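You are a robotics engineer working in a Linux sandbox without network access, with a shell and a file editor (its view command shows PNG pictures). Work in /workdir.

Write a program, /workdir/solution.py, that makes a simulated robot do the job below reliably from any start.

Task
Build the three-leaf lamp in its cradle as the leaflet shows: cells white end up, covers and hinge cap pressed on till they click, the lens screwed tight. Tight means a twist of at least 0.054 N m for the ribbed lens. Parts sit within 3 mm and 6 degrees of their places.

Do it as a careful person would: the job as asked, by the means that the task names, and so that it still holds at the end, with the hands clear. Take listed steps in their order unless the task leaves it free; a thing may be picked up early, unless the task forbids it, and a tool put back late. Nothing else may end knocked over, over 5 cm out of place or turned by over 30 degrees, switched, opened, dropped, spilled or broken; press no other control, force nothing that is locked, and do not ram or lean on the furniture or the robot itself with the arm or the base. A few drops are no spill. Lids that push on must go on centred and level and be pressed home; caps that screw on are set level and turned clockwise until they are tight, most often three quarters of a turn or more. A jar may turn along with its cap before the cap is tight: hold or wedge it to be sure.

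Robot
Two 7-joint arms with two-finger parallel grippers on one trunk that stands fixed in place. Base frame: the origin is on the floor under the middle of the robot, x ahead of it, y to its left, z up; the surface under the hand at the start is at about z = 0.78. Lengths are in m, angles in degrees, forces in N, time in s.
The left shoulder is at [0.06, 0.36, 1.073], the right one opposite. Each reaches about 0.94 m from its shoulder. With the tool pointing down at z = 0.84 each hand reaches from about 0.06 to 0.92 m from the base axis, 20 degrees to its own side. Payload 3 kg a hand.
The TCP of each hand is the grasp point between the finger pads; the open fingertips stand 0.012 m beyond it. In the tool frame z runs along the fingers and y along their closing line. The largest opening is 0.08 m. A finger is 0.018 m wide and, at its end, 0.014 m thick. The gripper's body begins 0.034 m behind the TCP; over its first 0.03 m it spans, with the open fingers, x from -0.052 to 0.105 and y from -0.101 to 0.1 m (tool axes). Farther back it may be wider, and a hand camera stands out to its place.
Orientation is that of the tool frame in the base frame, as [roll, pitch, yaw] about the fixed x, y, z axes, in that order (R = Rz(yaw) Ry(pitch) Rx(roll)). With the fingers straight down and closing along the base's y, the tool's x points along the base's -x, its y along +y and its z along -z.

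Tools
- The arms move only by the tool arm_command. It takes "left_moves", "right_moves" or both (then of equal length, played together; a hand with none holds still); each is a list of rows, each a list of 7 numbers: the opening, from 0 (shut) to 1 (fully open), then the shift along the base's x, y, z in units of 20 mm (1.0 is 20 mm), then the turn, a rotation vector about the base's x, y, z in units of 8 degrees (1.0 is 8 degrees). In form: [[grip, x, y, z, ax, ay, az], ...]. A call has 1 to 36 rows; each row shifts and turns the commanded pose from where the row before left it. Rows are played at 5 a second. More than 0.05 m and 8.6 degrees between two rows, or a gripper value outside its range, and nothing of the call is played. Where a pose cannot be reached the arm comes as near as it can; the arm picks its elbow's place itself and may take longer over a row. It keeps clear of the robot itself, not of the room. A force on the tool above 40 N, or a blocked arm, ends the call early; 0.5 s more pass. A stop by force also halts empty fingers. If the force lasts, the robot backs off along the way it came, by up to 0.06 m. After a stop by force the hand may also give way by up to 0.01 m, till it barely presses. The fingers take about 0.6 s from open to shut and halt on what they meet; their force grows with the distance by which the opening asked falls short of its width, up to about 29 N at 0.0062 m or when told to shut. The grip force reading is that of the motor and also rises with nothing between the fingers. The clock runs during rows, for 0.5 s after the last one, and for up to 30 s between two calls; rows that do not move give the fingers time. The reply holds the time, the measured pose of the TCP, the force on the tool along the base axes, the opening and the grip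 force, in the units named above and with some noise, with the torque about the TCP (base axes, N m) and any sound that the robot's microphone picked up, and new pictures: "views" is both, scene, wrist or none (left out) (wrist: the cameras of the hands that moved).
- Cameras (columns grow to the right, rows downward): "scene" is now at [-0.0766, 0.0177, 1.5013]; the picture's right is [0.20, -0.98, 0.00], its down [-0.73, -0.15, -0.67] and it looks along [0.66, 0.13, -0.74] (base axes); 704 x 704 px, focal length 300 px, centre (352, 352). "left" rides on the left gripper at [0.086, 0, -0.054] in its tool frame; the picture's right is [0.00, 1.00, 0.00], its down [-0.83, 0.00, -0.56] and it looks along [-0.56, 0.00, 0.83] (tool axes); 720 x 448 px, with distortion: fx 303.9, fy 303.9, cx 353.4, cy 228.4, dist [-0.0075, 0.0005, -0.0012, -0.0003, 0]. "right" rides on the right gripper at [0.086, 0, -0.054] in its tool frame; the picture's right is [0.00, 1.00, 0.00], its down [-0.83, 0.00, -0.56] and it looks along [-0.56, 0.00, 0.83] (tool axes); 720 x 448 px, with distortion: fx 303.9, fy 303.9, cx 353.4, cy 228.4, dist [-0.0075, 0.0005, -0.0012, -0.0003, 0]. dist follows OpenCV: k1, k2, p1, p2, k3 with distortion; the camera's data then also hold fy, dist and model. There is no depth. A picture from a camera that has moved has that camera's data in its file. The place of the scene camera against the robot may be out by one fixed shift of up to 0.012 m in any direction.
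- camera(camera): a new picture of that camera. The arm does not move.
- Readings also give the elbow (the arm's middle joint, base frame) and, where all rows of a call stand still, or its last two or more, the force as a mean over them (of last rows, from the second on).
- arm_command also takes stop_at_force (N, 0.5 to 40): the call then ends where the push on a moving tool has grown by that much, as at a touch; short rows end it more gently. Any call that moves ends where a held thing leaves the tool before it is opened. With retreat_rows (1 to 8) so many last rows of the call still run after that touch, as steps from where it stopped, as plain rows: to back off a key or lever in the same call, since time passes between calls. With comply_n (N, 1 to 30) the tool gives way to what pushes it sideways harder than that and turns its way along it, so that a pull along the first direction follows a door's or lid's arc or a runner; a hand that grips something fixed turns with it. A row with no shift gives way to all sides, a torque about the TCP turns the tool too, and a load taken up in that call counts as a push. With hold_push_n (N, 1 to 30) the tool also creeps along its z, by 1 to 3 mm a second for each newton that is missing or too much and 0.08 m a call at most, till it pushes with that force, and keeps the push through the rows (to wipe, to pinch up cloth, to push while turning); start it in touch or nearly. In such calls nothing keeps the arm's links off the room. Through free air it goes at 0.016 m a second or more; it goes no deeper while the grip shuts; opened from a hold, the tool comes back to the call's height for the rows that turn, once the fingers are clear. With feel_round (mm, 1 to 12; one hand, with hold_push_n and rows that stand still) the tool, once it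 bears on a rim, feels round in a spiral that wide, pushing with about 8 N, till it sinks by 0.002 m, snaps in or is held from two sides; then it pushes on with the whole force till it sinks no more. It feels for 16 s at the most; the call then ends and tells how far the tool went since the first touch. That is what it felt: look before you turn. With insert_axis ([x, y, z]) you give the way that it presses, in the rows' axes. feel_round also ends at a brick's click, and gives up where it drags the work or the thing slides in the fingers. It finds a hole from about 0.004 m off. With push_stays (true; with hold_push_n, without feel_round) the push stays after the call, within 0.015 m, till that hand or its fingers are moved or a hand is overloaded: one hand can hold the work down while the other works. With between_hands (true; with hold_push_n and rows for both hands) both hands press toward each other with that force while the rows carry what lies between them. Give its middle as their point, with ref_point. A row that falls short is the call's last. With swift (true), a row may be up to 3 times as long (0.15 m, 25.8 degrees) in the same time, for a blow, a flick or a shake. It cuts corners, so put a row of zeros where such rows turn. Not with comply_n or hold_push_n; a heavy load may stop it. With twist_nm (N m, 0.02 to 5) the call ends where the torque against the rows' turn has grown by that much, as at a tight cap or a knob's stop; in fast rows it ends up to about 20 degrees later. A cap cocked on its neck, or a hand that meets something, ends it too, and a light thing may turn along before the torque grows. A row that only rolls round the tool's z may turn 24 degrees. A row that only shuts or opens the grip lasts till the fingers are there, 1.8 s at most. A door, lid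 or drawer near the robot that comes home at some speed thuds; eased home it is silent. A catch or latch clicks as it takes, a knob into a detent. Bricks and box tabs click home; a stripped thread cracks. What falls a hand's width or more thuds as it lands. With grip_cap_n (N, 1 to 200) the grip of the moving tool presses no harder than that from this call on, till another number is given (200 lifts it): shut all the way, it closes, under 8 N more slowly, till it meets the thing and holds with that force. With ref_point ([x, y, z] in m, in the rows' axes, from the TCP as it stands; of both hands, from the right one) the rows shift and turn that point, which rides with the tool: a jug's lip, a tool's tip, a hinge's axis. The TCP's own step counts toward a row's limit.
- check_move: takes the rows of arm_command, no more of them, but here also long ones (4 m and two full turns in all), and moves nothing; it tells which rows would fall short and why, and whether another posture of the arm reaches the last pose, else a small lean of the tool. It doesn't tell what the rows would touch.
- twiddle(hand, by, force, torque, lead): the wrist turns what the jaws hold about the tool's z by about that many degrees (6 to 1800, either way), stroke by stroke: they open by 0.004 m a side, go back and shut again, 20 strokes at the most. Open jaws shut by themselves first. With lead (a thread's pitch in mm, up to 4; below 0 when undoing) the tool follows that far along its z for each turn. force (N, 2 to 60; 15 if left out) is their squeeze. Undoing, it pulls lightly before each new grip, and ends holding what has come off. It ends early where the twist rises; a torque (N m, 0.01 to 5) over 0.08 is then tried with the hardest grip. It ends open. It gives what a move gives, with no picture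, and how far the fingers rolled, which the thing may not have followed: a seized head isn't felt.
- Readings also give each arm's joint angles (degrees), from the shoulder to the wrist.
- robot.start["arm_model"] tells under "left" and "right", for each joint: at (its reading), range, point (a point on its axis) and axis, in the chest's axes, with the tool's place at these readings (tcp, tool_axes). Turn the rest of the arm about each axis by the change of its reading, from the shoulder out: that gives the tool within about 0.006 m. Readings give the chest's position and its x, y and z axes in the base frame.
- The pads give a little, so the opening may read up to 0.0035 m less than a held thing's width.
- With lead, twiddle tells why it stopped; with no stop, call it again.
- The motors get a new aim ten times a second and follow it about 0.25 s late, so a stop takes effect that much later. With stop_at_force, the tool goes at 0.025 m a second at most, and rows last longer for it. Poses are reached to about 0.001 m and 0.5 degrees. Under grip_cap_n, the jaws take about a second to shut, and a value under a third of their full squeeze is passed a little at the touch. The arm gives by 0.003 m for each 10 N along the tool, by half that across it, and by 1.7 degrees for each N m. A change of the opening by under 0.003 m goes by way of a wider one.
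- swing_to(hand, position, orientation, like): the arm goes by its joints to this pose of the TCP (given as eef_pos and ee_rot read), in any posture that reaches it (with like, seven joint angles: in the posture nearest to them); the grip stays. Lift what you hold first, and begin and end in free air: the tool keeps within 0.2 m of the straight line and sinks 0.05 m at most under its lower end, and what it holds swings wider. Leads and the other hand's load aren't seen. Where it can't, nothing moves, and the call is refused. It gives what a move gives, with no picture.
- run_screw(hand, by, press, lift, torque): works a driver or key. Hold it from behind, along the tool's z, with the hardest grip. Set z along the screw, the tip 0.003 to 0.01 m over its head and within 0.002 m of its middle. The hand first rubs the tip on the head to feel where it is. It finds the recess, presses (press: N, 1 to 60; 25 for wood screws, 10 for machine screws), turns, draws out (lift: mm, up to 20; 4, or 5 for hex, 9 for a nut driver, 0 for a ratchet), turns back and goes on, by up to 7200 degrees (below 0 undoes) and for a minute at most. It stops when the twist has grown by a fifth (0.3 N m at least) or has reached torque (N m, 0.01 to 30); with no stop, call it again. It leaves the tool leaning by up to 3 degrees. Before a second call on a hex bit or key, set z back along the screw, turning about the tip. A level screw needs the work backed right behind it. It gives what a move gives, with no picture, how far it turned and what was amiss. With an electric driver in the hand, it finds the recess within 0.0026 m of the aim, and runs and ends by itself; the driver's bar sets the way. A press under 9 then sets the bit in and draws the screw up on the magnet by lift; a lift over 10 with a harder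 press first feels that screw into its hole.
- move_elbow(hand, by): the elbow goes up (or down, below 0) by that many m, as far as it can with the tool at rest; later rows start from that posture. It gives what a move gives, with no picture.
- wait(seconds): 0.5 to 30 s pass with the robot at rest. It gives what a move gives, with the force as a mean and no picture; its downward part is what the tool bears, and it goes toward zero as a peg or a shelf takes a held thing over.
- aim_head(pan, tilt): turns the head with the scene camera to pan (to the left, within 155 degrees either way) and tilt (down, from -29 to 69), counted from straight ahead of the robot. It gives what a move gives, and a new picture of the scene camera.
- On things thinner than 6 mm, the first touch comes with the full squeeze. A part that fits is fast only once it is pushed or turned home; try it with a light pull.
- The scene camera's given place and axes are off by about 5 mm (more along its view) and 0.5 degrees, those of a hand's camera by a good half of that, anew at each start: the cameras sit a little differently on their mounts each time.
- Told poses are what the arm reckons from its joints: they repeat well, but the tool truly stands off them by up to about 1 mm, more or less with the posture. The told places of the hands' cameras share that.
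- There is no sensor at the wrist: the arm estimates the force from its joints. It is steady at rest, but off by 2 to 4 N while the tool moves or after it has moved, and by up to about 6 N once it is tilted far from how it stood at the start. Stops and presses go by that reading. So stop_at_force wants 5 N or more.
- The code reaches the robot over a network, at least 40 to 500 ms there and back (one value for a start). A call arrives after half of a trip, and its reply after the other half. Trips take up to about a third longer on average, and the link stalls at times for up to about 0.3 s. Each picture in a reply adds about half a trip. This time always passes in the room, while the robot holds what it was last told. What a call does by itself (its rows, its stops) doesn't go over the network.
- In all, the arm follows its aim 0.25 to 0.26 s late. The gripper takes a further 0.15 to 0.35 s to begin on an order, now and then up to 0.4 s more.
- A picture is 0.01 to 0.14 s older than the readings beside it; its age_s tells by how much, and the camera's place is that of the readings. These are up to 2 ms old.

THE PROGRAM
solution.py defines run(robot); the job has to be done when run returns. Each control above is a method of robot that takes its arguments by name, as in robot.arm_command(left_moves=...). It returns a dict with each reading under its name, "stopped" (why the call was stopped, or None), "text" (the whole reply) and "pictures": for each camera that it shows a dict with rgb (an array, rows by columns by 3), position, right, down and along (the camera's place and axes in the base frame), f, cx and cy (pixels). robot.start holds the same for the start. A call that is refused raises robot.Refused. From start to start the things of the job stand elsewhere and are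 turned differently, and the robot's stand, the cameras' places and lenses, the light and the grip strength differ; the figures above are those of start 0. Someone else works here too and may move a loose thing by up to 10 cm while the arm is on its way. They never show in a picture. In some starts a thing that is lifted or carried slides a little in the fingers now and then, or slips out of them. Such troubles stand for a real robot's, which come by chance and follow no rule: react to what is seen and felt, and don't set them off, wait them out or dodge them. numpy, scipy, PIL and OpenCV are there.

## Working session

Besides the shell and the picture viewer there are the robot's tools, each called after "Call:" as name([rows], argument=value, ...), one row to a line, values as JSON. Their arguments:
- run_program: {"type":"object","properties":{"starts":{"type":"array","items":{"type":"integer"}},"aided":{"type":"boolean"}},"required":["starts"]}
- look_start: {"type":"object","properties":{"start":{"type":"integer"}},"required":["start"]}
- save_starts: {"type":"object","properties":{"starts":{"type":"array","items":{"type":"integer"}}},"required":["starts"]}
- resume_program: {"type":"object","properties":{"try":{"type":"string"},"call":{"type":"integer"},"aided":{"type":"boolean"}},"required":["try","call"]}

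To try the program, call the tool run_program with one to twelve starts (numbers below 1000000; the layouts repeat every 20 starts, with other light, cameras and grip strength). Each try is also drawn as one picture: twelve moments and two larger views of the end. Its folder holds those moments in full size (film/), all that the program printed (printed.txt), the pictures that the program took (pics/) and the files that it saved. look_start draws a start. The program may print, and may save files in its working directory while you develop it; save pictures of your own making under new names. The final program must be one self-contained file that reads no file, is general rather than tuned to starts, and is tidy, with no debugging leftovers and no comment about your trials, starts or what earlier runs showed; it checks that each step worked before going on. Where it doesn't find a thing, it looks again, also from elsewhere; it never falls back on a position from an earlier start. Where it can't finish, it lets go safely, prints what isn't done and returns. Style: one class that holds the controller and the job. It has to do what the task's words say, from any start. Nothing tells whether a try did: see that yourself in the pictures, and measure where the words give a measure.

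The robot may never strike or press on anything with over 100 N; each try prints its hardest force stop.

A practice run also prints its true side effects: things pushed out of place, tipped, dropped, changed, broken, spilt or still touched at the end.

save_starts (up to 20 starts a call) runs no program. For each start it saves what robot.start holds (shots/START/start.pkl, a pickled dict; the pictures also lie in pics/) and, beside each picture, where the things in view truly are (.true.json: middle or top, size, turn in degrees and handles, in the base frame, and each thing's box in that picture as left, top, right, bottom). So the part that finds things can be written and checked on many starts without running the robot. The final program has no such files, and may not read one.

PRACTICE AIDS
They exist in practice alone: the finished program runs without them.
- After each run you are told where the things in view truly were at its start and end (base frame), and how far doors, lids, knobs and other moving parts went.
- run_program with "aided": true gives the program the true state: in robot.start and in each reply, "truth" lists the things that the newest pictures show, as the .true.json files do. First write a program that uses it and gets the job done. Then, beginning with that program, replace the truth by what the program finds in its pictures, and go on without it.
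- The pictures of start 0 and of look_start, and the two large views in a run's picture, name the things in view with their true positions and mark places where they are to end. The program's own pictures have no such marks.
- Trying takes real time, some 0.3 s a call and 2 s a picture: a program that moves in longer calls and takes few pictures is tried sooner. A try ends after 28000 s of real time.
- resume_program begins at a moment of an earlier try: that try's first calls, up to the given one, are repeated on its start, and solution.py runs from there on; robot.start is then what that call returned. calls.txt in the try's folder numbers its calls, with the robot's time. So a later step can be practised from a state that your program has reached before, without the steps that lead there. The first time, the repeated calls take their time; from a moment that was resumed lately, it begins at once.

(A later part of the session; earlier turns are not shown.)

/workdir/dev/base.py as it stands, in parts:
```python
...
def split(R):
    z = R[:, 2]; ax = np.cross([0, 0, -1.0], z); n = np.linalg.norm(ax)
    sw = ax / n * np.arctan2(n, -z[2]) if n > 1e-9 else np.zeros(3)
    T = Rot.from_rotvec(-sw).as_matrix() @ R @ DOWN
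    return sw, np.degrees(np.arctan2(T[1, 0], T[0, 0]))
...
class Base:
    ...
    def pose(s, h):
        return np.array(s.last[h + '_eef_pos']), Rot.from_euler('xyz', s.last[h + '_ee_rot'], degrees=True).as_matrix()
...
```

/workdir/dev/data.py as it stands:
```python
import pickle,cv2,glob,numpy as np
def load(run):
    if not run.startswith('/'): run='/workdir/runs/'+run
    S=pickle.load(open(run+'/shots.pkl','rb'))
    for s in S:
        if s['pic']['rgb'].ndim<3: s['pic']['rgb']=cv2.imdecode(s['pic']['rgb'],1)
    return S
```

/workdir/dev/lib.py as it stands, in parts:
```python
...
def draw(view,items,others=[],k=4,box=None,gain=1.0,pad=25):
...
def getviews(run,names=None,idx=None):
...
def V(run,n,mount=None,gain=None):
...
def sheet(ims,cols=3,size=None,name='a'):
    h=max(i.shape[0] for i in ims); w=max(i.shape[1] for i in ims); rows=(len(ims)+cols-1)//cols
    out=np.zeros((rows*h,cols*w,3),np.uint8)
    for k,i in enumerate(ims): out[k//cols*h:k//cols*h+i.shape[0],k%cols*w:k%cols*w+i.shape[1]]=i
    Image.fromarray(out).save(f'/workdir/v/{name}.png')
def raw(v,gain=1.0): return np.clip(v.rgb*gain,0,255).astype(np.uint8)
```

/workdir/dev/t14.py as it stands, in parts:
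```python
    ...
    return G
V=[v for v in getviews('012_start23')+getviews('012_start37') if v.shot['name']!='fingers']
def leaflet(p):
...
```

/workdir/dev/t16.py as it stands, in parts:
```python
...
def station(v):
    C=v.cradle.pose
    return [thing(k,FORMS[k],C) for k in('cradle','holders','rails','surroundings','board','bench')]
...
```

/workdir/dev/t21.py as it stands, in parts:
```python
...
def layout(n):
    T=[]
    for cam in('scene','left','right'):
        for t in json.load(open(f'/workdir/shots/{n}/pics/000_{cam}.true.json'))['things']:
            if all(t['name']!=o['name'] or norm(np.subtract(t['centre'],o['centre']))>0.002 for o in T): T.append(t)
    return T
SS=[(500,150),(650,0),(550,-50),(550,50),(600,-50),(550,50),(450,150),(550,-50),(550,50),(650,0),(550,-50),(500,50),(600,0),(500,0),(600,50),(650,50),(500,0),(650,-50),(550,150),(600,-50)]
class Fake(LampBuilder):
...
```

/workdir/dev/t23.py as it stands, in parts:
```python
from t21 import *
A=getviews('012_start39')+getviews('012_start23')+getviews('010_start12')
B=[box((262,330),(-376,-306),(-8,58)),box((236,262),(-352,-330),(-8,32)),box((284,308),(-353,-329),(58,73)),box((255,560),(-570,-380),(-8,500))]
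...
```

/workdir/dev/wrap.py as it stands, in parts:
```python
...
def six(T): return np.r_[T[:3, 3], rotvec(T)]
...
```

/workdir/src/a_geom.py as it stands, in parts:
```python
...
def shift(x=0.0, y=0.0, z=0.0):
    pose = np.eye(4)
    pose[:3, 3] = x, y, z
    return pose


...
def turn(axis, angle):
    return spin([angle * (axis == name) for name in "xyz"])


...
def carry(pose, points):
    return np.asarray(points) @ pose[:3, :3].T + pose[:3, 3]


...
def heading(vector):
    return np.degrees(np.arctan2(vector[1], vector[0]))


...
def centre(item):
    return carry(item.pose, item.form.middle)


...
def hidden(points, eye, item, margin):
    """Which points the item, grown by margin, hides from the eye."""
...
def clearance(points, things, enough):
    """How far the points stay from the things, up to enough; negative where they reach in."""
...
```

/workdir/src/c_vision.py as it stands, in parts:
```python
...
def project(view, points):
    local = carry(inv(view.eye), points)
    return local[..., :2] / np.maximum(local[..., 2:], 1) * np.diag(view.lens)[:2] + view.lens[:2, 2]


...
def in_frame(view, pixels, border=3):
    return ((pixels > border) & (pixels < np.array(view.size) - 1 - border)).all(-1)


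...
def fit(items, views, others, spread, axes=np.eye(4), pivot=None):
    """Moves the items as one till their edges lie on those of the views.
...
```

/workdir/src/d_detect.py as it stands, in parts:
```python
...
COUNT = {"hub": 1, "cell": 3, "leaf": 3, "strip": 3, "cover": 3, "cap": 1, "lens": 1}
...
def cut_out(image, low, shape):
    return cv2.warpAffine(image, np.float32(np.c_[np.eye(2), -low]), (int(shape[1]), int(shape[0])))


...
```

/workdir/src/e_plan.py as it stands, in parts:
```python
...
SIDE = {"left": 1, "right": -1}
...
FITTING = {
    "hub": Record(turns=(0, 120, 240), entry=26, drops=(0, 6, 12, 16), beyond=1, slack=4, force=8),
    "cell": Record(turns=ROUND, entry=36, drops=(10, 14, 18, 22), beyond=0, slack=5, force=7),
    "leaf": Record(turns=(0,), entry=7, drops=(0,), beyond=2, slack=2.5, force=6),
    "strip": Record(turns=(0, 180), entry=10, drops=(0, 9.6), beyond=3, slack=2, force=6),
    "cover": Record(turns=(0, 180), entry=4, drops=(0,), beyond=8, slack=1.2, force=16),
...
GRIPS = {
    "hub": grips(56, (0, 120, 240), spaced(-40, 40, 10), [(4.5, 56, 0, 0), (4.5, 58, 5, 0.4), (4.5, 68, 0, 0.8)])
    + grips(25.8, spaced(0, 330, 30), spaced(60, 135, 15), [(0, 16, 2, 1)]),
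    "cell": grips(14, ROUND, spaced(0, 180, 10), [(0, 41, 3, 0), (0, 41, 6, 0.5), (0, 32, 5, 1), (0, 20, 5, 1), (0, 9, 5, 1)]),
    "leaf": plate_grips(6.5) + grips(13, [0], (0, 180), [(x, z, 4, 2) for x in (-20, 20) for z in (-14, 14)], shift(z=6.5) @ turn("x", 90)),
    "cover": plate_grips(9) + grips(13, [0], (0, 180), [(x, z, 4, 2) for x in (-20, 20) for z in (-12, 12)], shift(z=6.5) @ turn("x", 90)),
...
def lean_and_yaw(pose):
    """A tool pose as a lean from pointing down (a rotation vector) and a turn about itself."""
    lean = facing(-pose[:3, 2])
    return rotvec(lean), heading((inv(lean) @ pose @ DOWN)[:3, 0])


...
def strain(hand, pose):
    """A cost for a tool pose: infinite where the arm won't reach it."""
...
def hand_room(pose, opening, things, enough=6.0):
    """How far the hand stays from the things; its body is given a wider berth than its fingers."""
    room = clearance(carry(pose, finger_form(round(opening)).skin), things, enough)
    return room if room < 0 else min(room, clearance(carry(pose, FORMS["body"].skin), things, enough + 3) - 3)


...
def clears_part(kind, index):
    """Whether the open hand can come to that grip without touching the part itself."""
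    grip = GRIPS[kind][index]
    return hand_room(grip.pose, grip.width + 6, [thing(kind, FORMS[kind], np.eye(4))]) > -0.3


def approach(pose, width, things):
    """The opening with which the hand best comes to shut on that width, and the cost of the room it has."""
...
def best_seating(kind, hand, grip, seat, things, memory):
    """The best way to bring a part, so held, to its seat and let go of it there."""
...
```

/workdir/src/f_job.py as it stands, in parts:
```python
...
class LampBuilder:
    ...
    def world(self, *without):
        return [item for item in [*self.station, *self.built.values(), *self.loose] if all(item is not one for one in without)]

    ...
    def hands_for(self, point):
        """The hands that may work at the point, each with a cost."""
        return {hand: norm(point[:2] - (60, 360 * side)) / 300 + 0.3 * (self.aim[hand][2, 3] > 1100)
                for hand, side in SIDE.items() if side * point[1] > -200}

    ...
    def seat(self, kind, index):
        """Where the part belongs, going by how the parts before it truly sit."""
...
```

```bash
cd /workdir; cat dev/lib.py dev/t21.py dev/t22.py
```

```text
import glob,sys
import warnings; warnings.simplefilter('ignore')
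exec(''.join(open(f).read() for f in sorted(glob.glob('/workdir/src/[a-f]_*.py'))))
from data import load
from meas import tile
from PIL import Image
NOMINAL=shift(86,0,-54)@np.block([[Rotation.from_euler('xyz',[-34.23,0,90],degrees=True).as_matrix(),np.zeros((3,1))],[np.zeros((1,3)),np.ones((1,1))]])
def toolpose(st,h):
    T=shift(*np.array(st[h+'_eef_pos'])*1000); T[:3,:3]=Rotation.from_euler('xyz',st[h+'_ee_rot'],degrees=True).as_matrix(); return T
def toldeye(p):
    T=shift(*np.array(p['position'])*1000); T[:3,:3]=Rotation.from_matrix(np.array([p['right'],p['down'],p['along']]).T).as_matrix(); return T
def draw(view,items,others=[],k=4,box=None,gain=1.0,pad=25):
    e=visible_edges(items,view,others,1500)
    if box is None:
        lo=np.maximum(e.pixels.min(0)-pad,0).astype(int); hi=np.minimum(e.pixels.max(0)+pad,view.size).astype(int); box=(*lo,*hi)
    x0,y0,x1,y1=box
    if k>20: k=k/max(x1-x0,y1-y0)
    im=cv2.resize(np.clip(view.rgb[y0:y1,x0:x1]*gain,0,255).astype(np.uint8),None,fx=k,fy=k,interpolation=cv2.INTER_CUBIC)
    for p,r in zip(e.pixels,e.rim):
        q=((p-(x0,y0)+0.5)*k-0.5)
        cv2.circle(im,tuple((q*16).round().astype(int).tolist()),12,(0,255,0) if r else (0,200,255),-1,cv2.LINE_AA,4)
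    return im
def six(T): return np.r_[T[:3,3],rotvec(T)]
np.set_printoptions(precision=2,suppress=True,linewidth=200)
import pickle
def calT(c): return shift(*c[:3]*1000)@spin(np.degrees(c[3:]))
def boardgain(s,S,eye):
    v=Record(eye=eye,lens=np.array([[s['pic']['f'],0,s['pic']['cx']],[0,s['pic']['f'],s['pic']['cy']],[0,0,1]]),size=(720,448))
    P=np.array([[x,y,788] for x in np.linspace(-80,110,12) for y in np.linspace(-360,360,40)])+(S[0],S[1],0)
    uv=project(v,P).round().astype(int); ok=(uv[:,0]>0)&(uv[:,0]<719)&(uv[:,1]>0)&(uv[:,1]<300)
    return BOARD_RGB/np.median(s['pic']['rgb'][uv[ok,1],uv[ok,0]],0)
def views12(run,hand='left',names=None,S=(600,0),cal='cal12.pkl'):
    c=calT(pickle.load(open('/workdir/dev/'+cal,'rb'))[hand]); out=[]
    shots=load(run)
    g=np.nanmedian([boardgain(s,S,toldeye(s['pic'])) for s in shots if s['hand']==hand],0)
    for i,s in enumerate(shots):
        if s['hand']!=hand or (names and s['name'] not in names): continue
        v=make_view(s['pic'],toldeye(s['pic'])@c,g); v.shot=s; v.i=i; v.tool=toolpose(s['state'],hand)
        v.fingers=[thing('fingers',finger_form(round(s['state'][hand+'_width']*1000)),v.tool)]
        out.append(v)
    return out
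import copy,os
def calib(shots,h,S0):
    sh=[s for s in shots if s['hand']==h and s['state'][h+'_width']>0.079 and s['name'] in('cradle','survey')]
    g=np.nanmedian([boardgain(s,S0,toldeye(s['pic'])) for s in sh],0)
    V=[make_view(s['pic'],NOMINAL,g) for s in sh[:7]]
    pads=[thing('f',pad_form(80),np.eye(4))]
    mount=inv(fit(pads,V,[],[3,3,4,.02,.02,.02]).motion)@NOMINAL; E=[]
    for s,v in zip(sh,V):
        if s['name']!='cradle': continue
        T=toolpose(s['state'],h); v.eye=T@mount; v.fingers=[thing('fingers',finger_form(80),T)]
        ff=fit([thing('c',FORMS['cradle'],shift(S0[0]+1.2,S0[1],787.6))],[v],[],[2,2,2,.5,.5,.5]); E.append(rotvec(inv(T)@inv(ff.motion)@T))
    mount=spin(np.median(E,0)*(1,1,0))@mount
    for v in V: v.eye=mount; v.fingers=[]
    f=fit(pads,V,[],[.7,.7,.7,.01,.01,.5]); mount=inv(f.motion)@mount
    return mount,g
CALRUN={'start12':('004_start12',(600,0)),'start0':('003_start0',(500,150))}
def getviews(run,names=None,idx=None):
    shots=load(run); key=run.split('_')[1]
    cr,S0=CALRUN.get(key,(run,None))
    if S0 is None: S0=shots[0]['S']*1000
    fn=f'/workdir/dev/mount_{key}.pkl'
    if not os.path.exists(fn):
        cs=load(cr); pickle.dump({h:calib(cs,h,S0) for h in('left','right') if any(s['hand']==h and s['name']=='cradle' for s in cs)},open(fn,'wb'))
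    M=pickle.load(open(fn,'rb')); out=[]
    for i,s in enumerate(shots):
        h=s['hand']
        if h not in M or (names and s['name'] not in names) or (idx is not None and i not in idx): continue
        T=toolpose(s['state'],h); v=make_view(s['pic'],T@M[h][0],M[h][1]); v.shot=s; v.i=i; v.tool=T; v.hand=h
        v.fingers=[thing('fingers',finger_form(round(s['state'][h+'_width']*1000)),T)]
        v.cradle=thing('cradle',FORMS['cradle'],shift(S0[0]+1.2,S0[1],787.6)); out.append(v)
    return out
def truthpose(t):
    k=t['name'].split()[-1]; c=np.array(t['centre'])*1000; yaw=t.get('yaw',0)
    if k=='hub': return k,shift(*c)@turn('z',yaw+90)@shift(-6.5,0,-37.5)
    if k=='leaf': return k,shift(*c)@turn('z',yaw+180)@shift(-6.5,0,-6.5)
    if k in FORMS and k!='cradle': return k,shift(*c)@turn('z',yaw)@shift(0,0,-t['size'][2]*500)
    return None,None
def truththings(v):
    out=[]
    for t in v.shot['truth']:
        k,T=truthpose(t)
        if k: it=thing(k,FORMS[k],T); it.tilt=t['tilt']; out.append(it)
    return out
def rundir(run): return glob.glob(f'/workdir/runs/{int(run):03d}_*')[0] if str(run).isdigit() else glob.glob(f'/workdir/runs/{run}*')[0]
def V(run,n,mount=None,gain=None):
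    d=pickle.load(open(f'{rundir(run)}/v{n:03d}.pkl','rb'))
    v=make_view(d['pic'],d['tool']@(d['mount'] if mount is None else mount),d['gain'] if gain is None else gain); v.tool=d['tool']; v.hand=d['hand']; v.d=d; v.picture=d['pic']
    v.fingers=hand_things(d['tool'],d['width'])[:1]+hand_things(*d['other'])
    T=lambda e:thing(e[0],FORMS[e[0]],e[1])
    v.station=[T(e) for e in d['station']]; v.loose=[T(e) for e in d['loose']]; v.built={k:T(e) for k,e in d['built'].items()}
    v.held=[thing(e[0],FORMS[e[0]],d['tool']@e[1]) for k,e in d['held'].items() if k==d['hand']]
    v.world=v.station+list(v.built.values())+v.loose; v.truth=d['truth']; v.caller=d['caller']
    return v
def sheet(ims,cols=3,size=None,name='a'):
    h=max(i.shape[0] for i in ims); w=max(i.shape[1] for i in ims); rows=(len(ims)+cols-1)//cols
    out=np.zeros((rows*h,cols*w,3),np.uint8)
    for k,i in enumerate(ims): out[k//cols*h:k//cols*h+i.shape[0],k%cols*w:k%cols*w+i.shape[1]]=i
    Image.fromarray(out).save(f'/workdir/v/{name}.png')
def raw(v,gain=1.0): return np.clip(v.rgb*gain,0,255).astype(np.uint8)
import time, json
from lib import *
def layout(n):
    T=[]
    for cam in('scene','left','right'):
        for t in json.load(open(f'/workdir/shots/{n}/pics/000_{cam}.true.json'))['things']:
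            if all(t['name']!=o['name'] or norm(np.subtract(t['centre'],o['centre']))>0.002 for o in T): T.append(t)
    return T
SS=[(500,150),(650,0),(550,-50),(550,50),(600,-50),(550,50),(450,150),(550,-50),(550,50),(650,0),(550,-50),(500,50),(600,0),(500,0),(600,50),(650,50),(500,0),(650,-50),(550,150),(600,-50)]
class Fake(LampBuilder):
    def __init__(s,n):
        s.built={}; s.loose=[]; s.aim={h:shift(400,0,1000) for h in SIDE}
        s.set_station(shift(*SS[n],788))
        for t in layout(n):
            k,T=truthpose(t)
            if k in COUNT: it=thing(k,FORMS[k],T); it.tilt=t['tilt']; s.loose.append(it)
        s.station.append(thing('leaflet',FORMS['leaflet'],shift(SS[n][0]+(180 if n==7 else 174),SS[n][1]+{7:73,11:12,19:-10}.get(n,20),780)))
if __name__=='__main__':
  for n in map(int,sys.argv[1:]):
    b=Fake(n); s=f'{n} ({len(b.loose)},{len(b.station)}):'
    for kind,c in COUNT.items():
        for i in range(c):
            seat=b.seat(kind,i); P=[p for p in b.loose if p.kind==kind]
            if P:
                part=P[0]; t0=time.time()
                pl=next(direct_plans(part,b.hands_for(centre(part)),seat,b.world(part)),None)
                s+=f' {kind[:2]}'+('!' if part.tilt>20 else '')+(f'{pl.hand[0].upper()}{pl.cost:.1f}/{pl.seating.drop:.0f}' if pl else '=NONE')+(f'({time.time()-t0:.0f}s)' if time.time()-t0>1.5 else '')
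                b.loose=[p for p in b.loose if p is not part]
            b.built[kind,i]=thing(kind,FORMS[kind],seat)
    print(s,flush=True)
from t21 import *
from collections import Counter
def why(b,part,seat):
    C=Counter(); things=b.world(part); mem={}
    hands=b.hands_for(centre(part))
    for hand in hands:
        for index,grip in enumerate(GRIPS[part.kind]):
            p=part.pose@grip.take
            if p[2,2]>=-0.4: continue
            if strain(hand,p)==np.inf: C[hand[0]+':pickstrain']+=1; continue
            if not clears_part(part.kind,index): C[hand[0]+':part']+=1; continue
            if approach(p,grip.width,things)[0]==np.inf: C[hand[0]+':pickroom']+=1; continue
            if all(strain(hand,seat@turn('z',a)@grip.pose)==np.inf for a in FITTING[part.kind].turns): C[hand[0]+':seatstrain']+=1; continue
            if best_seating(part.kind,hand,grip,seat,things,mem).cost==np.inf: C[hand[0]+':seatroom']+=1; continue
            C['ok']+=1
    return dict(C)
for n in map(int,sys.argv[1:]):
    b=Fake(n)
    for kind,c in COUNT.items():
        for i in range(c):
            seat=b.seat(kind,i); P=[p for p in b.loose if p.kind==kind]
            if P:
                part=P[0]
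                if kind not in('cell','hub'):
                    pl=next(direct_plans(part,b.hands_for(centre(part)),seat,b.world(part)),None)
                    if not pl:
                        g=GRIPS[kind][0]
                        near=[(o.kind,round(clearance(carry(part.pose,part.form.skin),[o],30))) for o in b.world(part) if clearance(carry(part.pose,part.form.skin),[o],30)<30 and o.kind not in('board','bench')]
                        print(n,kind,i,part.pose[:3,3],round(heading(part.pose[:3,0])),'tilt',part.tilt,why(b,part,seat),near)
                b.loose=[p for p in b.loose if p is not part]
            b.built[kind,i]=thing(kind,FORMS[kind],seat)
```

```bash
cd /workdir/dev; sed -i 's|L("   check:", r\["text"\]\[:300\].replace("\\n", " / "))|L("   check:", r["text"][:18], r["text"].split("(", 1)[-1][:110].replace("\\n", " / "))|' wrap.py; grep -n "check:" wrap.py | cut -c1-200
cat > t27.py <<'E'
from t21 import *
from collections import Counter
def why(b,part,seat):
    C=Counter(); things=b.world(part); mem={}
    hands=b.hands_for(centre(part))
    for hand in hands:
        for index,grip in enumerate(GRIPS[part.kind]):
            p=part.pose@grip.take
            if p[2,2]>=-0.4: continue
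            if strain(hand,p)==np.inf: C[hand[0]+':pickstrain']+=1; continue
            if not clears_part(part.kind,index): C[hand[0]+':part']+=1; continue
            if approach(p,grip.width,things)[0]==np.inf: C[hand[0]+':pickroom']+=1; continue
            if all(strain(hand,seat@turn('z',a)@grip.pose)==np.inf for a in FITTING[part.kind].turns): C[hand[0]+':seatstrain']+=1; continue
            if best_seating(part.kind,hand,grip,seat,things,mem).cost==np.inf: C[hand[0]+':seatroom']+=1; continue
            C['ok']+=1
    return dict(C)
def fromview(run,n):
    v=V(run,n); b=Fake.__new__(Fake); b.station=v.station; b.cradle=v.station[0]; b.built=v.built; b.loose=v.loose; b.play={}; b.aim={h:shift(400,0,1000) for h in SIDE}; return b,v
if __name__=='__main__':
  for a in sys.argv[1:]:
    run,n,kind,i=a.split(':'); b,v=fromview(run,int(n))
    for part in b.loose:
        if part.kind==kind:
            near=[(o.kind,round(clearance(carry(part.pose,part.form.skin),[o],40))) for o in b.world(part) if clearance(carry(part.pose,part.form.skin),[o],40)<40]
            print(a,part.pose[:3,3],round(heading(part.pose[:3,0])),why(b,part,b.seat(kind,int(i))),near)
E
python t27.py 020_start4:58:leaf:2 020_start5:59:leaf:2 020_start7:91:cover:1; grep -n -E "40 N|too high|above" ../runs/020_start2/log.txt | cut -c1-250; cut -c1-200 ../runs/020_start2/calls.txt | grep -n -i -E "force|stop" | grep -v stop_at | head; tail -5 ../runs/020_start2/log.txt | cut -c1-400
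```

```text
25:                if "fall short" in r["text"]: L("   check:", r["text"][:18], r["text"].split("(", 1)[-1][:110].replace("\n", " / "))
020_start4:58:leaf:2 [776.15 300.03 784.3 ] 139 {'l:pickstrain': 630, 'l:pickroom': 293, 'l:part': 23} [('board', 0), ('bench', 1), ('rails', 4), ('leaf', -2)]
020_start4:58:leaf:2 [774.4  300.84 787.39] 137 {'l:pickstrain': 596, 'l:pickroom': 322, 'ok': 4, 'l:part': 23, 'l:seatroom': 1} [('board', 0), ('bench', 8), ('rails', 8), ('leaf', -2)]
020_start5:59:leaf:2 [ 777.5  -304.12  803.48] -91 {'r:pickstrain': 132, 'r:pickroom': 8} [('bench', 0), ('rails', 0), ('surroundings', 0), ('lens', 15)]
020_start5:59:leaf:2 [575.07 371.76 787.49] -90 {'l:pickroom': 884, 'l:part': 62} [('board', 0), ('bench', 8), ('cover', -3)]
020_start7:91:cover:1 [ 459.4  -371.92  787.8 ] -6 {'r:pickroom': 916, 'r:part': 30} [('board', 0), ('bench', 8), ('rails', 8), ('cover', -2)]
020_start7:91:cover:1 [ 458.39 -371.97  788.51] 175 {'r:pickroom': 916, 'r:part': 30} [('board', 0), ('bench', 8), ('rails', 9), ('cover', -2)]
020_start7:91:cover:1 [ 713.15 -339.53  790.97] 164 {'r:pickstrain': 242, 'r:pickroom': 302, 'ok': 387, 'r:part': 15} [('board', 4), ('holders', 24), ('bench', 3), ('rails', 14), ('surroundings', 29)]
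99:   #211 arm_command right [637.7 -51.7 882.1] F [1.1, 2.4, 0.4] w 0.0109 stop: stopped in row 2 (right hand): the force on the tool passed its limit at 40 N (the reading heard: None
186:      ['time_s: 649.2', 'stops so far: 1, the hardest at 40 N', 'fingers rolled: 600.0', 'strokes: 5'] [0.04, 0.04, -0.02]
188:      ['time_s: 674.4', 'stops so far: 1, the hardest at 40 N', 'fingers rolled: 120.0', 'strokes: 3', 'stopped: the twist at the wrist rose to the torque asked for'] [0.03, 0.2, -0.1]
      ['time_s: 674.4', 'stops so far: 1, the hardest at 40 N', 'fingers rolled: 120.0', 'strokes: 3', 'stopped: the twist at the wrist rose to the torque asked for'] [0.03, 0.2, -0.1]
== park ('left',) call 388 t 676.2 cpu 82 v 119
== park ('right',) call 388 t 676.2 cpu 82 v 119
final [] real 758
end call 389 t 681.5 cpu 82
```

```bash
cd /workdir/dev; time python t21.py $(seq 0 19)
```

```text
0 (15,7): huL2.4/0 ceL1.9/10(3s) ceL1.9/10(3s) ceL2.1/10(3s) leL6.1/0(5s) leL2.0/0 leL2.8/0 stR4.8/10 stR3.3/0 stR3.5/0 co=NONE(9s) coR1.7/0 coR2.0/0 caL2.7/0(2s) leR2.4/0
1 (15,7): huL2.5/0 ceL2.4/10(3s) ceL2.5/10(3s) ceL2.8/10(4s) leL2.8/0 leL2.8/0 leL3.2/0 stR5.2/10 stR3.5/0 stR3.8/0 coR2.3/0 coR2.3/0 coR2.6/0 caL3.3/0(2s) leR2.6/0
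2 (15,7): huL2.2/0 ceL2.1/10(3s) ceL2.3/10(3s) ceL3.2/10(10s) leL3.3/0 leL2.3/0 leL3.1/0 stR4.6/10 stR3.1/0 stR3.4/0 coR1.7/0 coR2.0/0 coR2.3/0 caL3.1/0(3s) leR2.2/0
3 (15,7): huL2.0/0 ceL2.1/10(3s) ceL2.1/10(3s) ce!=NONE(32s) leL2.3/0 leL3.4/0 leL2.7/0 stR4.8/10 stR3.2/0 stR3.5/0 coR1.8/0 coR1.9/0 co=NONE(6s) caL3.0/0(2s) leR2.3/0
4 (15,7): huL2.2/0 ceL2.5/10(3s) ceL2.4/10(4s) ceL2.4/10(3s) leL2.6/0 leL3.0/0 leL2.7/0 stR4.8/10 stR3.2/0 stR3.6/0 coR2.2/0 coR2.5/0 coR2.8/0 caL3.2/0(3s) leR1.6/0
5 (15,7): huL2.2/0 ceL2.1/10(3s) ceL2.1/10(3s) ceL2.2/10(2s) leL2.3/0 leL2.3/0 leL6.8/0(5s) stR4.8/10 stR3.2/0 stR3.5/0 coR1.9/0 coR2.0/0 coR2.2/0 caL3.0/0(2s) leR2.6/0
6 (15,7): huL1.8/0 ceL1.7/10(3s) ceL1.8/10(3s) ceL1.7/10(2s) leL1.9/0 leL1.9/0 leL3.1/0 stR4.7/10 stR3.2/0 stR3.3/0 coR1.6/0 coR1.9/0 co=NONE(9s) caL2.6/0(2s) leR2.2/0
7 (15,7): huL2.2/0 ceL2.1/10(3s) ceL2.2/10(3s) ceL2.4/10(3s) leL2.2/0 leL7.0/0 leL2.7/0 stR4.6/10 stR3.1/0 stR3.4/0 coR1.7/0 coR2.2/0 coR2.5/0 caL3.1/0(3s) leR1.8/0
8 (15,7): huL4.1/0 ce!L1.9/10(3s) ceL2.1/10(3s) ceL2.1/10(2s) leL2.3/0 leL3.7/0 leL2.7/0 stR4.8/10 stR3.2/0 stR3.5/0 coR2.0/0 coR1.7/0 coR2.5/0 caL3.0/0(2s) leR3.3/0
9 (15,7): huL2.5/0 ceL2.7/10(3s) ceL2.5/10(3s) ceL2.5/10(3s) leL2.7/0 leL3.7/0 leL2.9/0 stR5.2/10 stR3.5/0 stR3.8/0 coR2.4/0 coR2.6/0 coR2.5/0 caL3.3/0(2s) leR2.6/0
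10 (15,7): huL2.2/0 ceL2.5/10(3s) ceL2.2/10(3s) ceL2.3/10(3s) leL2.0/0 leL2.3/0 leL2.9/0 stR4.6/10 stR3.1/0 stR3.4/0 coR2.2/0 coR2.2/0 coR2.8/0 caL3.1/0(3s) leR2.2/0
11 (15,7): huL2.0/0 ceL1.8/10(3s) ceL2.0/10(3s) ceL2.2/10(3s) leL2.6/0 leL2.0/0 leL2.8/0 stR4.6/10 stR3.1/0 stR3.3/0 coR1.8/0 coR2.4/0 coR2.3/0 caL2.8/0(2s) leR2.2/0
12 (15,7): huL2.3/0 ceL2.3/10(3s) ceL2.3/10(3s) ceL2.4/10(3s) leL2.3/0 leL2.4/0 leL3.0/0 stR4.8/10 stR3.3/0 stR3.6/0 coR2.8/0 coR2.2/0 coR2.5/0 caL3.2/0(2s) leR3.4/0
13 (15,7): huL2.3/0 ceL1.9/10(3s) ceL2.0/10(3s) ceL2.1/10(3s) leL1.9/0 leL2.3/0 leL2.9/0 stR4.5/10 stR3.0/0 stR3.3/0 coR1.7/0 coR1.9/0 coR2.3/0 caL2.9/0(3s) leR2.1/0
14 (15,7): huL2.3/0 ceL2.3/10(3s) ceL2.3/10(3s) ceL2.4/10(2s) leL2.2/0 leL2.4/0 leL2.6/0 stR4.9/10 stR3.4/0 stR3.7/0 coR2.0/0 coR2.2/0 coR2.5/0 caL3.1/0(2s) leR2.6/0
15 (15,7): huL2.5/0 ceL2.9/10(3s) ceL2.5/10(3s) ceL2.5/10(2s) leL2.8/0 leL6.1/0 leL3.0/0 stR5.8/10 stR3.5/0 stR3.8/0 coR3.7/0 coR2.0/0 coR2.8/0 caL3.3/0(2s) leR2.6/0
16 (15,7): huL2.0/0 ce!L1.9/10(3s) ceL2.0/10(3s) ceL2.1/10(3s) leL2.1/0 leL2.1/0 leL2.7/0 stR4.5/10 stR3.0/0 stR3.3/0 coR1.7/0 coR1.9/0 coR2.3/0 caL2.9/0(3s) leR2.1/0
17 (15,7): huL2.0/0 ceL2.6/10(3s) ceL2.5/10(4s) ce!=NONE(17s) leL4.3/0(2s) leL4.7/0 leL2.9/0 stR5.0/10 stR3.4/0 stR3.8/0 coR2.3/0 coR2.6/0 coR2.9/0 caL3.4/0(2s) leR2.5/0
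18 (15,7): huL2.1/0 ceL2.0/10(3s) ceL2.1/10(3s) ceL2.3/10(3s) leL2.2/0 leL2.3/0 leL3.2/0 stR5.2/10 stR3.4/0 stR3.6/0 coR3.6/0(2s) coR2.3/0 coR2.2/0 caL2.9/0(2s) leR2.4/0
19 (15,7): hu!L3.0/0 ceL2.3/10(3s) ceL2.4/10(4s) ceL2.4/10(3s) leL2.5/0 leL2.5/0 leL2.8/0 stR4.8/10 stR3.2/0 stR3.6/0 coR2.1/0 co=NONE(5s) coR2.4/0 caL3.2/0(3s) leR2.4/0
real	6m23.800s
user	10m28.938s
sys	0m0.076s
```

```bash
cd /workdir; sed -n 90,112p runs/020_start2/log.txt | cut -c1-330; grep -E "^ *2(0[6-9]|1[0-3])\b" runs/020_start2/calls.txt | cut -c1-300
```

```text
   held v65 change [-0.  -0.   0.  -0.   0.1 -0.1] to seat (-0.8 -0.7 0.6 | yaw 0.1 tilt 0.1) e-t [ 1.  -0.2  1. ] y-121.0 t0 bias [ 0.5  0.3 -0.1] hub [ 0.4  0.9 -0.3]
  inspect v66 0.77 (-0.6 -0.3 0.5 | yaw -0.3 tilt 0.2) misfit 0.9 0.7 e-t [ 0.2 -0.3  0.9] y-121.0 t0 bias [-0.1  0.  -0. ] hub [ 0.4  0.3 -0.1]
== install ('strip', 0) call 193 t 328.8 cpu 59 v 66
  located v68 strip 1.24 flat (497.4 -255.9 797.3 | yaw 89.8 tilt 0.0) e-t [ 0.4 -0.9 -0.1] y-90.0 t0
  plan right cost 4.63 grip [-0.   0.  13.8] [ 0.  0. -1.] w 12 open 26 drop 9.6
   #203 arm_command right [ 497.3 -256.1  811. ] F [0.7, 0.6, 1.7] w 0.0256 stop: stopped in row 2 (right hand): F heard: None
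  grasped v69 (496.9 -255.9 797.5 | yaw 89.9 tilt 0.1) e-t [-0.1 -0.8  0.1] y-90.0 t0 width 10.9
   held v70 change [-0.4 -0.  -0.5 -0.   0.1 -0.2] to seat (1.0 0.2 38.7 | yaw 0.0 tilt 0.0) e-t [ 0.1 -0.5  1.3] y-179.0 t0 bias [0. 0. 0.] hub [ 0.7 -0.   0. ]
   held v71 change [ 0.2  0.  -0.1  0.2  0.   0.1] to seat (-0.4 1.1 14.7 | yaw 0.6 tilt 0.1) e-t [ 0.1 -0.7  1.2] y-179.0 t0 bias [0. 0. 0.] hub [1.  0.2 0.2]
   #211 arm_command right [637.7 -51.7 882.1] F [1.1, 2.4, 0.4] w 0.0109 stop: stopped in row 2 (right hand): the force on the tool passed its limit at 40 N (the reading heard: None
   held v72 change [0.  0.  0.  0.1 0.  0. ] to seat (0.4 -0.0 8.8 | yaw -0.1 tilt 0.2) e-t [-0.1 -0.7  0.5] y180.0 t0 bias [0. 0. 0.] hub [0.9 0.2 0.2]
  inspect v73 0.91 (1.0 0.0 0.3 | yaw -0.1 tilt 0.2) misfit 1.0 0.4 e-t [ 0.2 -1.   0.9] y180.0 t0 bias [0. 0. 0.] hub [ 0.9  0.1 -0. ]
== install ('strip', 1) call 216 t 365.5 cpu 62 v 73
  located v75 strip 1.22 flat (575.3 -256.2 797.3 | yaw 89.8 tilt 0.1) e-t [ 0.3 -1.2 -0.1] y-90.0 t0
  plan right cost 3.06 grip [ 0.   0.  13.8] [-0. -0. -1.] w 8 open 22 drop 0
   #225 arm_command right [ 576.  -255.8  811.1] F [1.6, 0.1, 1.7] w 0.0217 stop: stopped in row 2 (right hand): F heard: None
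  grasped v76 (575.3 -256.3 797.3 | yaw 89.9 tilt 0.2) e-t [ 0.3 -1.3 -0.1] y-90.0 t0 width 6.9
   held v77 change [ 0.9 -0.  -0.5 -0.1  0.   0.3] to seat (-0.2 0.6 38.6 | yaw -0.4 tilt 0.3) e-t [0.6 0.1 0.1] y-60.0 t1 bias [-0.   0.7 -0.3] hub [-0.2 -0.3 -0. ]
   held v78 change [-0.  -0.1 -0.  -0.1  0.  -0.2] to seat (-0.4 -0.4 15.3 | yaw 0.2 tilt 0.3) e-t [0.5 0.4 0.7] y-60.0 t0 bias [-0.   0.9 -0.3] hub [ 0.  -0.2  0.1]
   #233 arm_command right [510.1  23.5 873.2] F [0.1, 0.9, 0.8] w 0.0069 stop: stopped in row 2 (right hand): F heard: None
   held v79 change [ 0.2  0.  -0.  -0.2 -0.3 -0.1] to seat (0.1 -0.0 -0.0 | yaw -0.2 tilt 0.7) e-t [ 0.5 -0.2  0.2] y-60.0 t0 bias [ 0.2  0.9 -0.3] hub [ 0.2 -0.4  0.1]
  inspect v80 0.90 (0.9 -0.4 0.1 | yaw -0.3 tilt 0.2) misfit 1.2 0.2 e-t [ 0.3 -0.2  0.4] y-60.0 t0 bias [-0.   0.7 -0.3] hub [-0.1 -0.1 -0.1]
== install ('strip', 2) call 238 t 394.7 cpu 64 v 80
206 356.0 s arm_command
207 356.2 s camera
208 358.5 s arm_command
209 358.7 s camera
210 360.1 s arm_command
211 361.3 s arm_command
212 361.5 s camera
213 362.9 s arm_command
```

```bash
cd /workdir/dev; cat > t28.py <<'E'
from t27 import *
b,v=fromview('020_start2',69)
part=min([p for p in b.loose if p.kind=='strip'],key=lambda p:norm(p.pose[:2,3]-(497,-256))); seat=b.seat('strip',0); th=b.world(part)
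for i,g in enumerate(GRIPS['strip'][:4]):
    p=part.pose@g.take
    print(g.width,lean_and_yaw(p)[1],strain('right',p),approach(p,g.width,th),[(round(lean_and_yaw(q)[1]),strain('right',q),[(t.kind,round(hand_room(q,g.width+7,[t]),1)) for t in th if hand_room(q,g.width+7,[t])<5]) for q in (seat@turn('z',a)@g.pose for a in(0,180))])
E
python t28.py
```

```text
8 179.8332389918706 0.39365955340565734 (inf, 0) [(-90, inf, [('cradle', 4.9), ('leaf', 1.8)]), (90, np.float64(0.008544246733502068), [('cradle', 4.9), ('leaf', 1.8)])]
8 -0.1667610081294072 0.09175793371752713 (inf, 0) [(90, np.float64(0.008544246733502068), [('cradle', 4.9), ('leaf', 1.8)]), (-90, inf, [('cradle', 4.9), ('leaf', 1.8)])]
12 89.83323899187059 0.026708743561592196 (0.0, 26) [(-180, np.float64(0.307280155418465), [('cradle', 4.9), ('leaf', -0.7)]), (0, np.float64(0.1418083380485391), [('cradle', 4.9), ('leaf', -0.7)])]
12 -90.16676100812943 0.5888071238734621 (inf, 0) [(0, np.float64(0.1418083380485391), [('cradle', 4.9), ('leaf', -0.7)]), (-180, np.float64(0.307280155418465), [('cradle', 4.9), ('leaf', -0.7)])]
```

```bash
cd /workdir/dev; cat > t29.py <<'E'
from t27 import *
run='020_start7'
v=V(run,105); vs=[V(run,103),V(run,104)]
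part=[p for p in v.loose if p.kind=='cap'][0]; others=[o for o in v.world if o is not part]
fr=np.array((1.5,1.5,.2,.15,.15,2)); r=fit([part],[v]+vs,others,fr); c=fit(r.items,[v],others,fr/4)
print(r.support,r.off,c.support,c.shown,c.length,six(r.motion))
sheet([draw(v,c.items,others,k=400)]+[cv2.resize(raw(v),(600,373))],cols=2)
E
python t29.py
```

```text
0.6611605506956735 5.084510889298911 0.8275258808344907 1.0 1467.3581966084619 [ 0.58 -5.9   0.04  0.06 -0.08  0.56]
```

```bash
cd /workdir/dev; cat > t30.py <<'E'
from t21 import *
for n in range(20):
    S=np.array(SS[n])
    for t in layout(n):
        k=t['name'].split()[-1]; c=np.array(t['centre'])*1000
        if k in COUNT and (t['tilt']>1 or (n in(0,19) and k=='cover')): print(n,k,c.round(),'rel',(c[:2]-S).round(),'yaw',t.get('yaw'),'tilt',t['tilt'])
E
python t30.py; cat data.py; python - <<'E'
import pickle
s=pickle.load(open('/workdir/shots/0/start.pkl','rb'))
for h in('left','right'):
    m=s['arm_model'][h]
    print(h,m.keys() if hasattr(m,'keys') else type(m))
    for j in m['joints']: print(j)
    print(m.get('tcp'),m.get('tool_axes'))
E
```

```text
0 leaf [524. 558. 791.] rel [ 24. 408.] yaw -87.0 tilt 7
0 cover [ 690. -121.  786.] rel [ 190. -271.] yaw 56.0 tilt 0
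0 cover [ 448. -157.  794.] rel [ -52. -307.] yaw 54.0 tilt 0
0 cover [ 586. -308.  786.] rel [  86. -458.] yaw 34.0 tilt 0
2 leaf [713. 328. 791.] rel [163. 378.] yaw -98.0 tilt 11
2 cover [ 462. -454.  791.] rel [ -88. -404.] yaw 93.0 tilt 8
3 leaf [630. 442. 793.] rel [ 80. 392.] yaw -68.0 tilt 9
3 cell [721.  52. 801.] rel [171.   2.] yaw 180.0 tilt 47
3 cover [ 718. -271.  791.] rel [ 168. -321.] yaw -108.0 tilt 18
4 leaf [497. 315. 793.] rel [-103.  365.] yaw -74.0 tilt 13
4 leaf [773. 304. 792.] rel [173. 354.] yaw -41.0 tilt 6
4 cover [ 747. -444.  791.] rel [ 147. -394.] yaw 166.0 tilt 13
5 leaf [472. 436. 794.] rel [-78. 386.] yaw 58.0 tilt 8
5 cover [ 644. -357.  791.] rel [  94. -407.] yaw 97.0 tilt 7
6 cover [ 607. -226.  791.] rel [ 157. -376.] yaw 90.0 tilt 18
7 cover [ 721. -336.  791.] rel [ 171. -286.] yaw -18.0 tilt 7
8 cell [457. 465. 787.] rel [-93. 415.] yaw 178.0 tilt 90
9 leaf [587. 386. 794.] rel [-63. 386.] yaw 138.0 tilt 9
9 leaf [761. 397. 792.] rel [111. 397.] yaw 32.0 tilt 8
9 leaf [800. 314. 794.] rel [150. 314.] yaw -9.0 tilt 8
10 leaf [466. 336. 794.] rel [-84. 386.] yaw -61.0 tilt 10
10 leaf [696. 268. 794.] rel [146. 318.] yaw 33.0 tilt 9
10 cover [ 501. -442.  792.] rel [ -49. -392.] yaw -32.0 tilt 11
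10 cover [ 596. -443.  793.] rel [  46. -393.] yaw 68.0 tilt 9
10 cover [ 704. -443.  790.] rel [ 154. -393.] yaw 8.0 tilt 17
11 cover [ 486. -361.  791.] rel [ -14. -411.] yaw 87.0 tilt 7
11 cover [ 672. -257.  791.] rel [ 172. -307.] yaw -154.0 tilt 7
12 cover [ 522. -395.  790.] rel [ -78. -395.] yaw 178.0 tilt 17
12 cover [ 626. -403.  792.] rel [  26. -403.] yaw 119.0 tilt 8
13 cover [ 683. -362.  791.] rel [ 183. -362.] yaw 160.0 tilt 6
14 leaf [745. 413. 795.] rel [145. 363.] yaw -24.0 tilt 9
15 leaf [591. 435. 794.] rel [-59. 385.] yaw 74.0 tilt 8
15 cover [ 759. -344.  792.] rel [ 109. -394.] yaw -124.0 tilt 9
16 cell [469. 415. 787.] rel [-31. 415.] yaw 179.0 tilt 90
16 leaf [609. 387. 794.] rel [109. 387.] yaw 72.0 tilt 8
16 cover [ 530. -389.  793.] rel [  30. -389.] yaw -113.0 tilt 10
17 leaf [608. 356. 791.] rel [-42. 406.] yaw -165.0 tilt 8
17 cell [820. -29. 801.] rel [170.  21.] yaw -58.0 tilt 51
17 cover [ 563. -440.  793.] rel [ -87. -390.] yaw 119.0 tilt 10
17 cover [ 754. -457.  791.] rel [ 104. -407.] yaw -108.0 tilt 7
17 cover [ 543. -233.  791.] rel [-107. -183.] yaw 96.0 tilt 16
18 leaf [656. 538. 793.] rel [106. 388.] yaw -112.0 tilt 10
18 cover [438. -92. 788.] rel [-112. -242.] yaw 88.0 tilt 8
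18 cover [ 548. -249.  792.] rel [  -2. -399.] yaw 127.0 tilt 8
18 cover [ 640. -251.  792.] rel [  90. -401.] yaw 93.0 tilt 8
19 hub [822. 226. 805.] rel [222. 276.] yaw -88.0 tilt 90
19 leaf [732. 347. 792.] rel [132. 397.] yaw 43.0 tilt 7
19 cover [ 582. -418.  794.] rel [ -18. -368.] yaw 69.0 tilt 0
19 cover [ 795. -405.  787.] rel [ 195. -355.] yaw -61.0 tilt 0
19 cover [ 711. -356.  794.] rel [ 111. -306.] yaw 90.0 tilt 0
import pickle,cv2,glob,numpy as np
def load(run):
    if not run.startswith('/'): run='/workdir/runs/'+run
    S=pickle.load(open(run+'/shots.pkl','rb'))
    for s in S:
        if s['pic']['rgb'].ndim<3: s['pic']['rgb']=cv2.imdecode(s['pic']['rgb'],1)
    return S
left dict_keys(['at', 'range', 'point', 'axis', 'slides', 'tcp', 'tool_axes'])Traceback (most recent call last):
  File "<stdin>", line 6, in <module>
KeyError: 'joints'
```

```bash
cd /workdir/dev; cat > t31.py <<'E'
from lib import *
ims=[]
for run,p in(('012_start20',(690,-121,786)),('012_start23',(721,52,801)),('012_start23',(718,-271,791)),('012_start37',(820,-29,801)),('012_start39',(822,226,805)),('012_start39',(795,-405,787))):
    vs=getviews(run); p=np.array(p,float)
    ok=[v for v in vs if in_frame(v,project(v,p),60) and not any(hidden(p[None],v.eye[:3,3],f,5)[0] for f in v.fingers)]
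    v=min(ok,key=lambda v:norm(v.eye[:3,3]-p)); c=project(v,p).astype(int); d=norm(v.eye[:3,3]-p); r=int(min(110*304/d,170))
    ims.append(cv2.resize(cut_out(raw(v,1.2),c-r,(2*r,2*r)),(420,420),interpolation=cv2.INTER_CUBIC)); print(run,v.i,round(d))
sheet(ims,3)
import pickle
s=pickle.load(open('/workdir/shots/0/start.pkl','rb'))
for h in('left','right'):
    m=s['arm_model'][h]
    for k in m: print(h,k,np.round(m[k],3).tolist())
E
python t31.py
```

```text
012_start20 24 246
012_start23 13 234
012_start23 27 236
012_start37 14 246
012_start39 10 243
012_start39 26 243
left at [0.46, -6.04, 3.34, 120.86, 0.38, 65.17, 3.64]
left range [[-164.0, 164.0], [-99.0, 99.0], [-164.0, 164.0], [6.0, 174.0], [-164.0, 164.0], [-33.0, 179.0], [-209.0, 119.0]]
left point [[0.06, 0.36, 0.0], [0.06, 0.36, 0.0], [0.027, 0.36, 0.314], [0.109, 0.355, 0.323], [0.491, 0.33, 0.236], [0.491, 0.33, 0.236], [0.579, 0.324, 0.13]]
left axis [[0.0, 0.0, -1.0], [0.008, 1.0, 0.0], [0.105, -0.001, -0.994], [0.066, 0.998, 0.006], [-0.906, 0.057, 0.42], [0.063, 0.998, 0.0], [0.0, -0.0, 1.0]]Traceback (most recent call last):
  File "/workdir/dev/t31.py", line 13, in <module>
    for k in m: print(h,k,np.round(m[k],3).tolist())
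                          ~~~~~~~~^^^^^^^^
    return _wrapfunc(a, 'round', decimals=decimals, out=out)
    return _wrapit(obj, method, *args, **kwds)
    result = getattr(arr, method)(*args, **kwds)
numpy._core._exceptions._UFuncOutputCastingError: Cannot cast ufunc 'multiply' output from dtype('float64') to dtype('bool') with casting rule 'same_kind'
```

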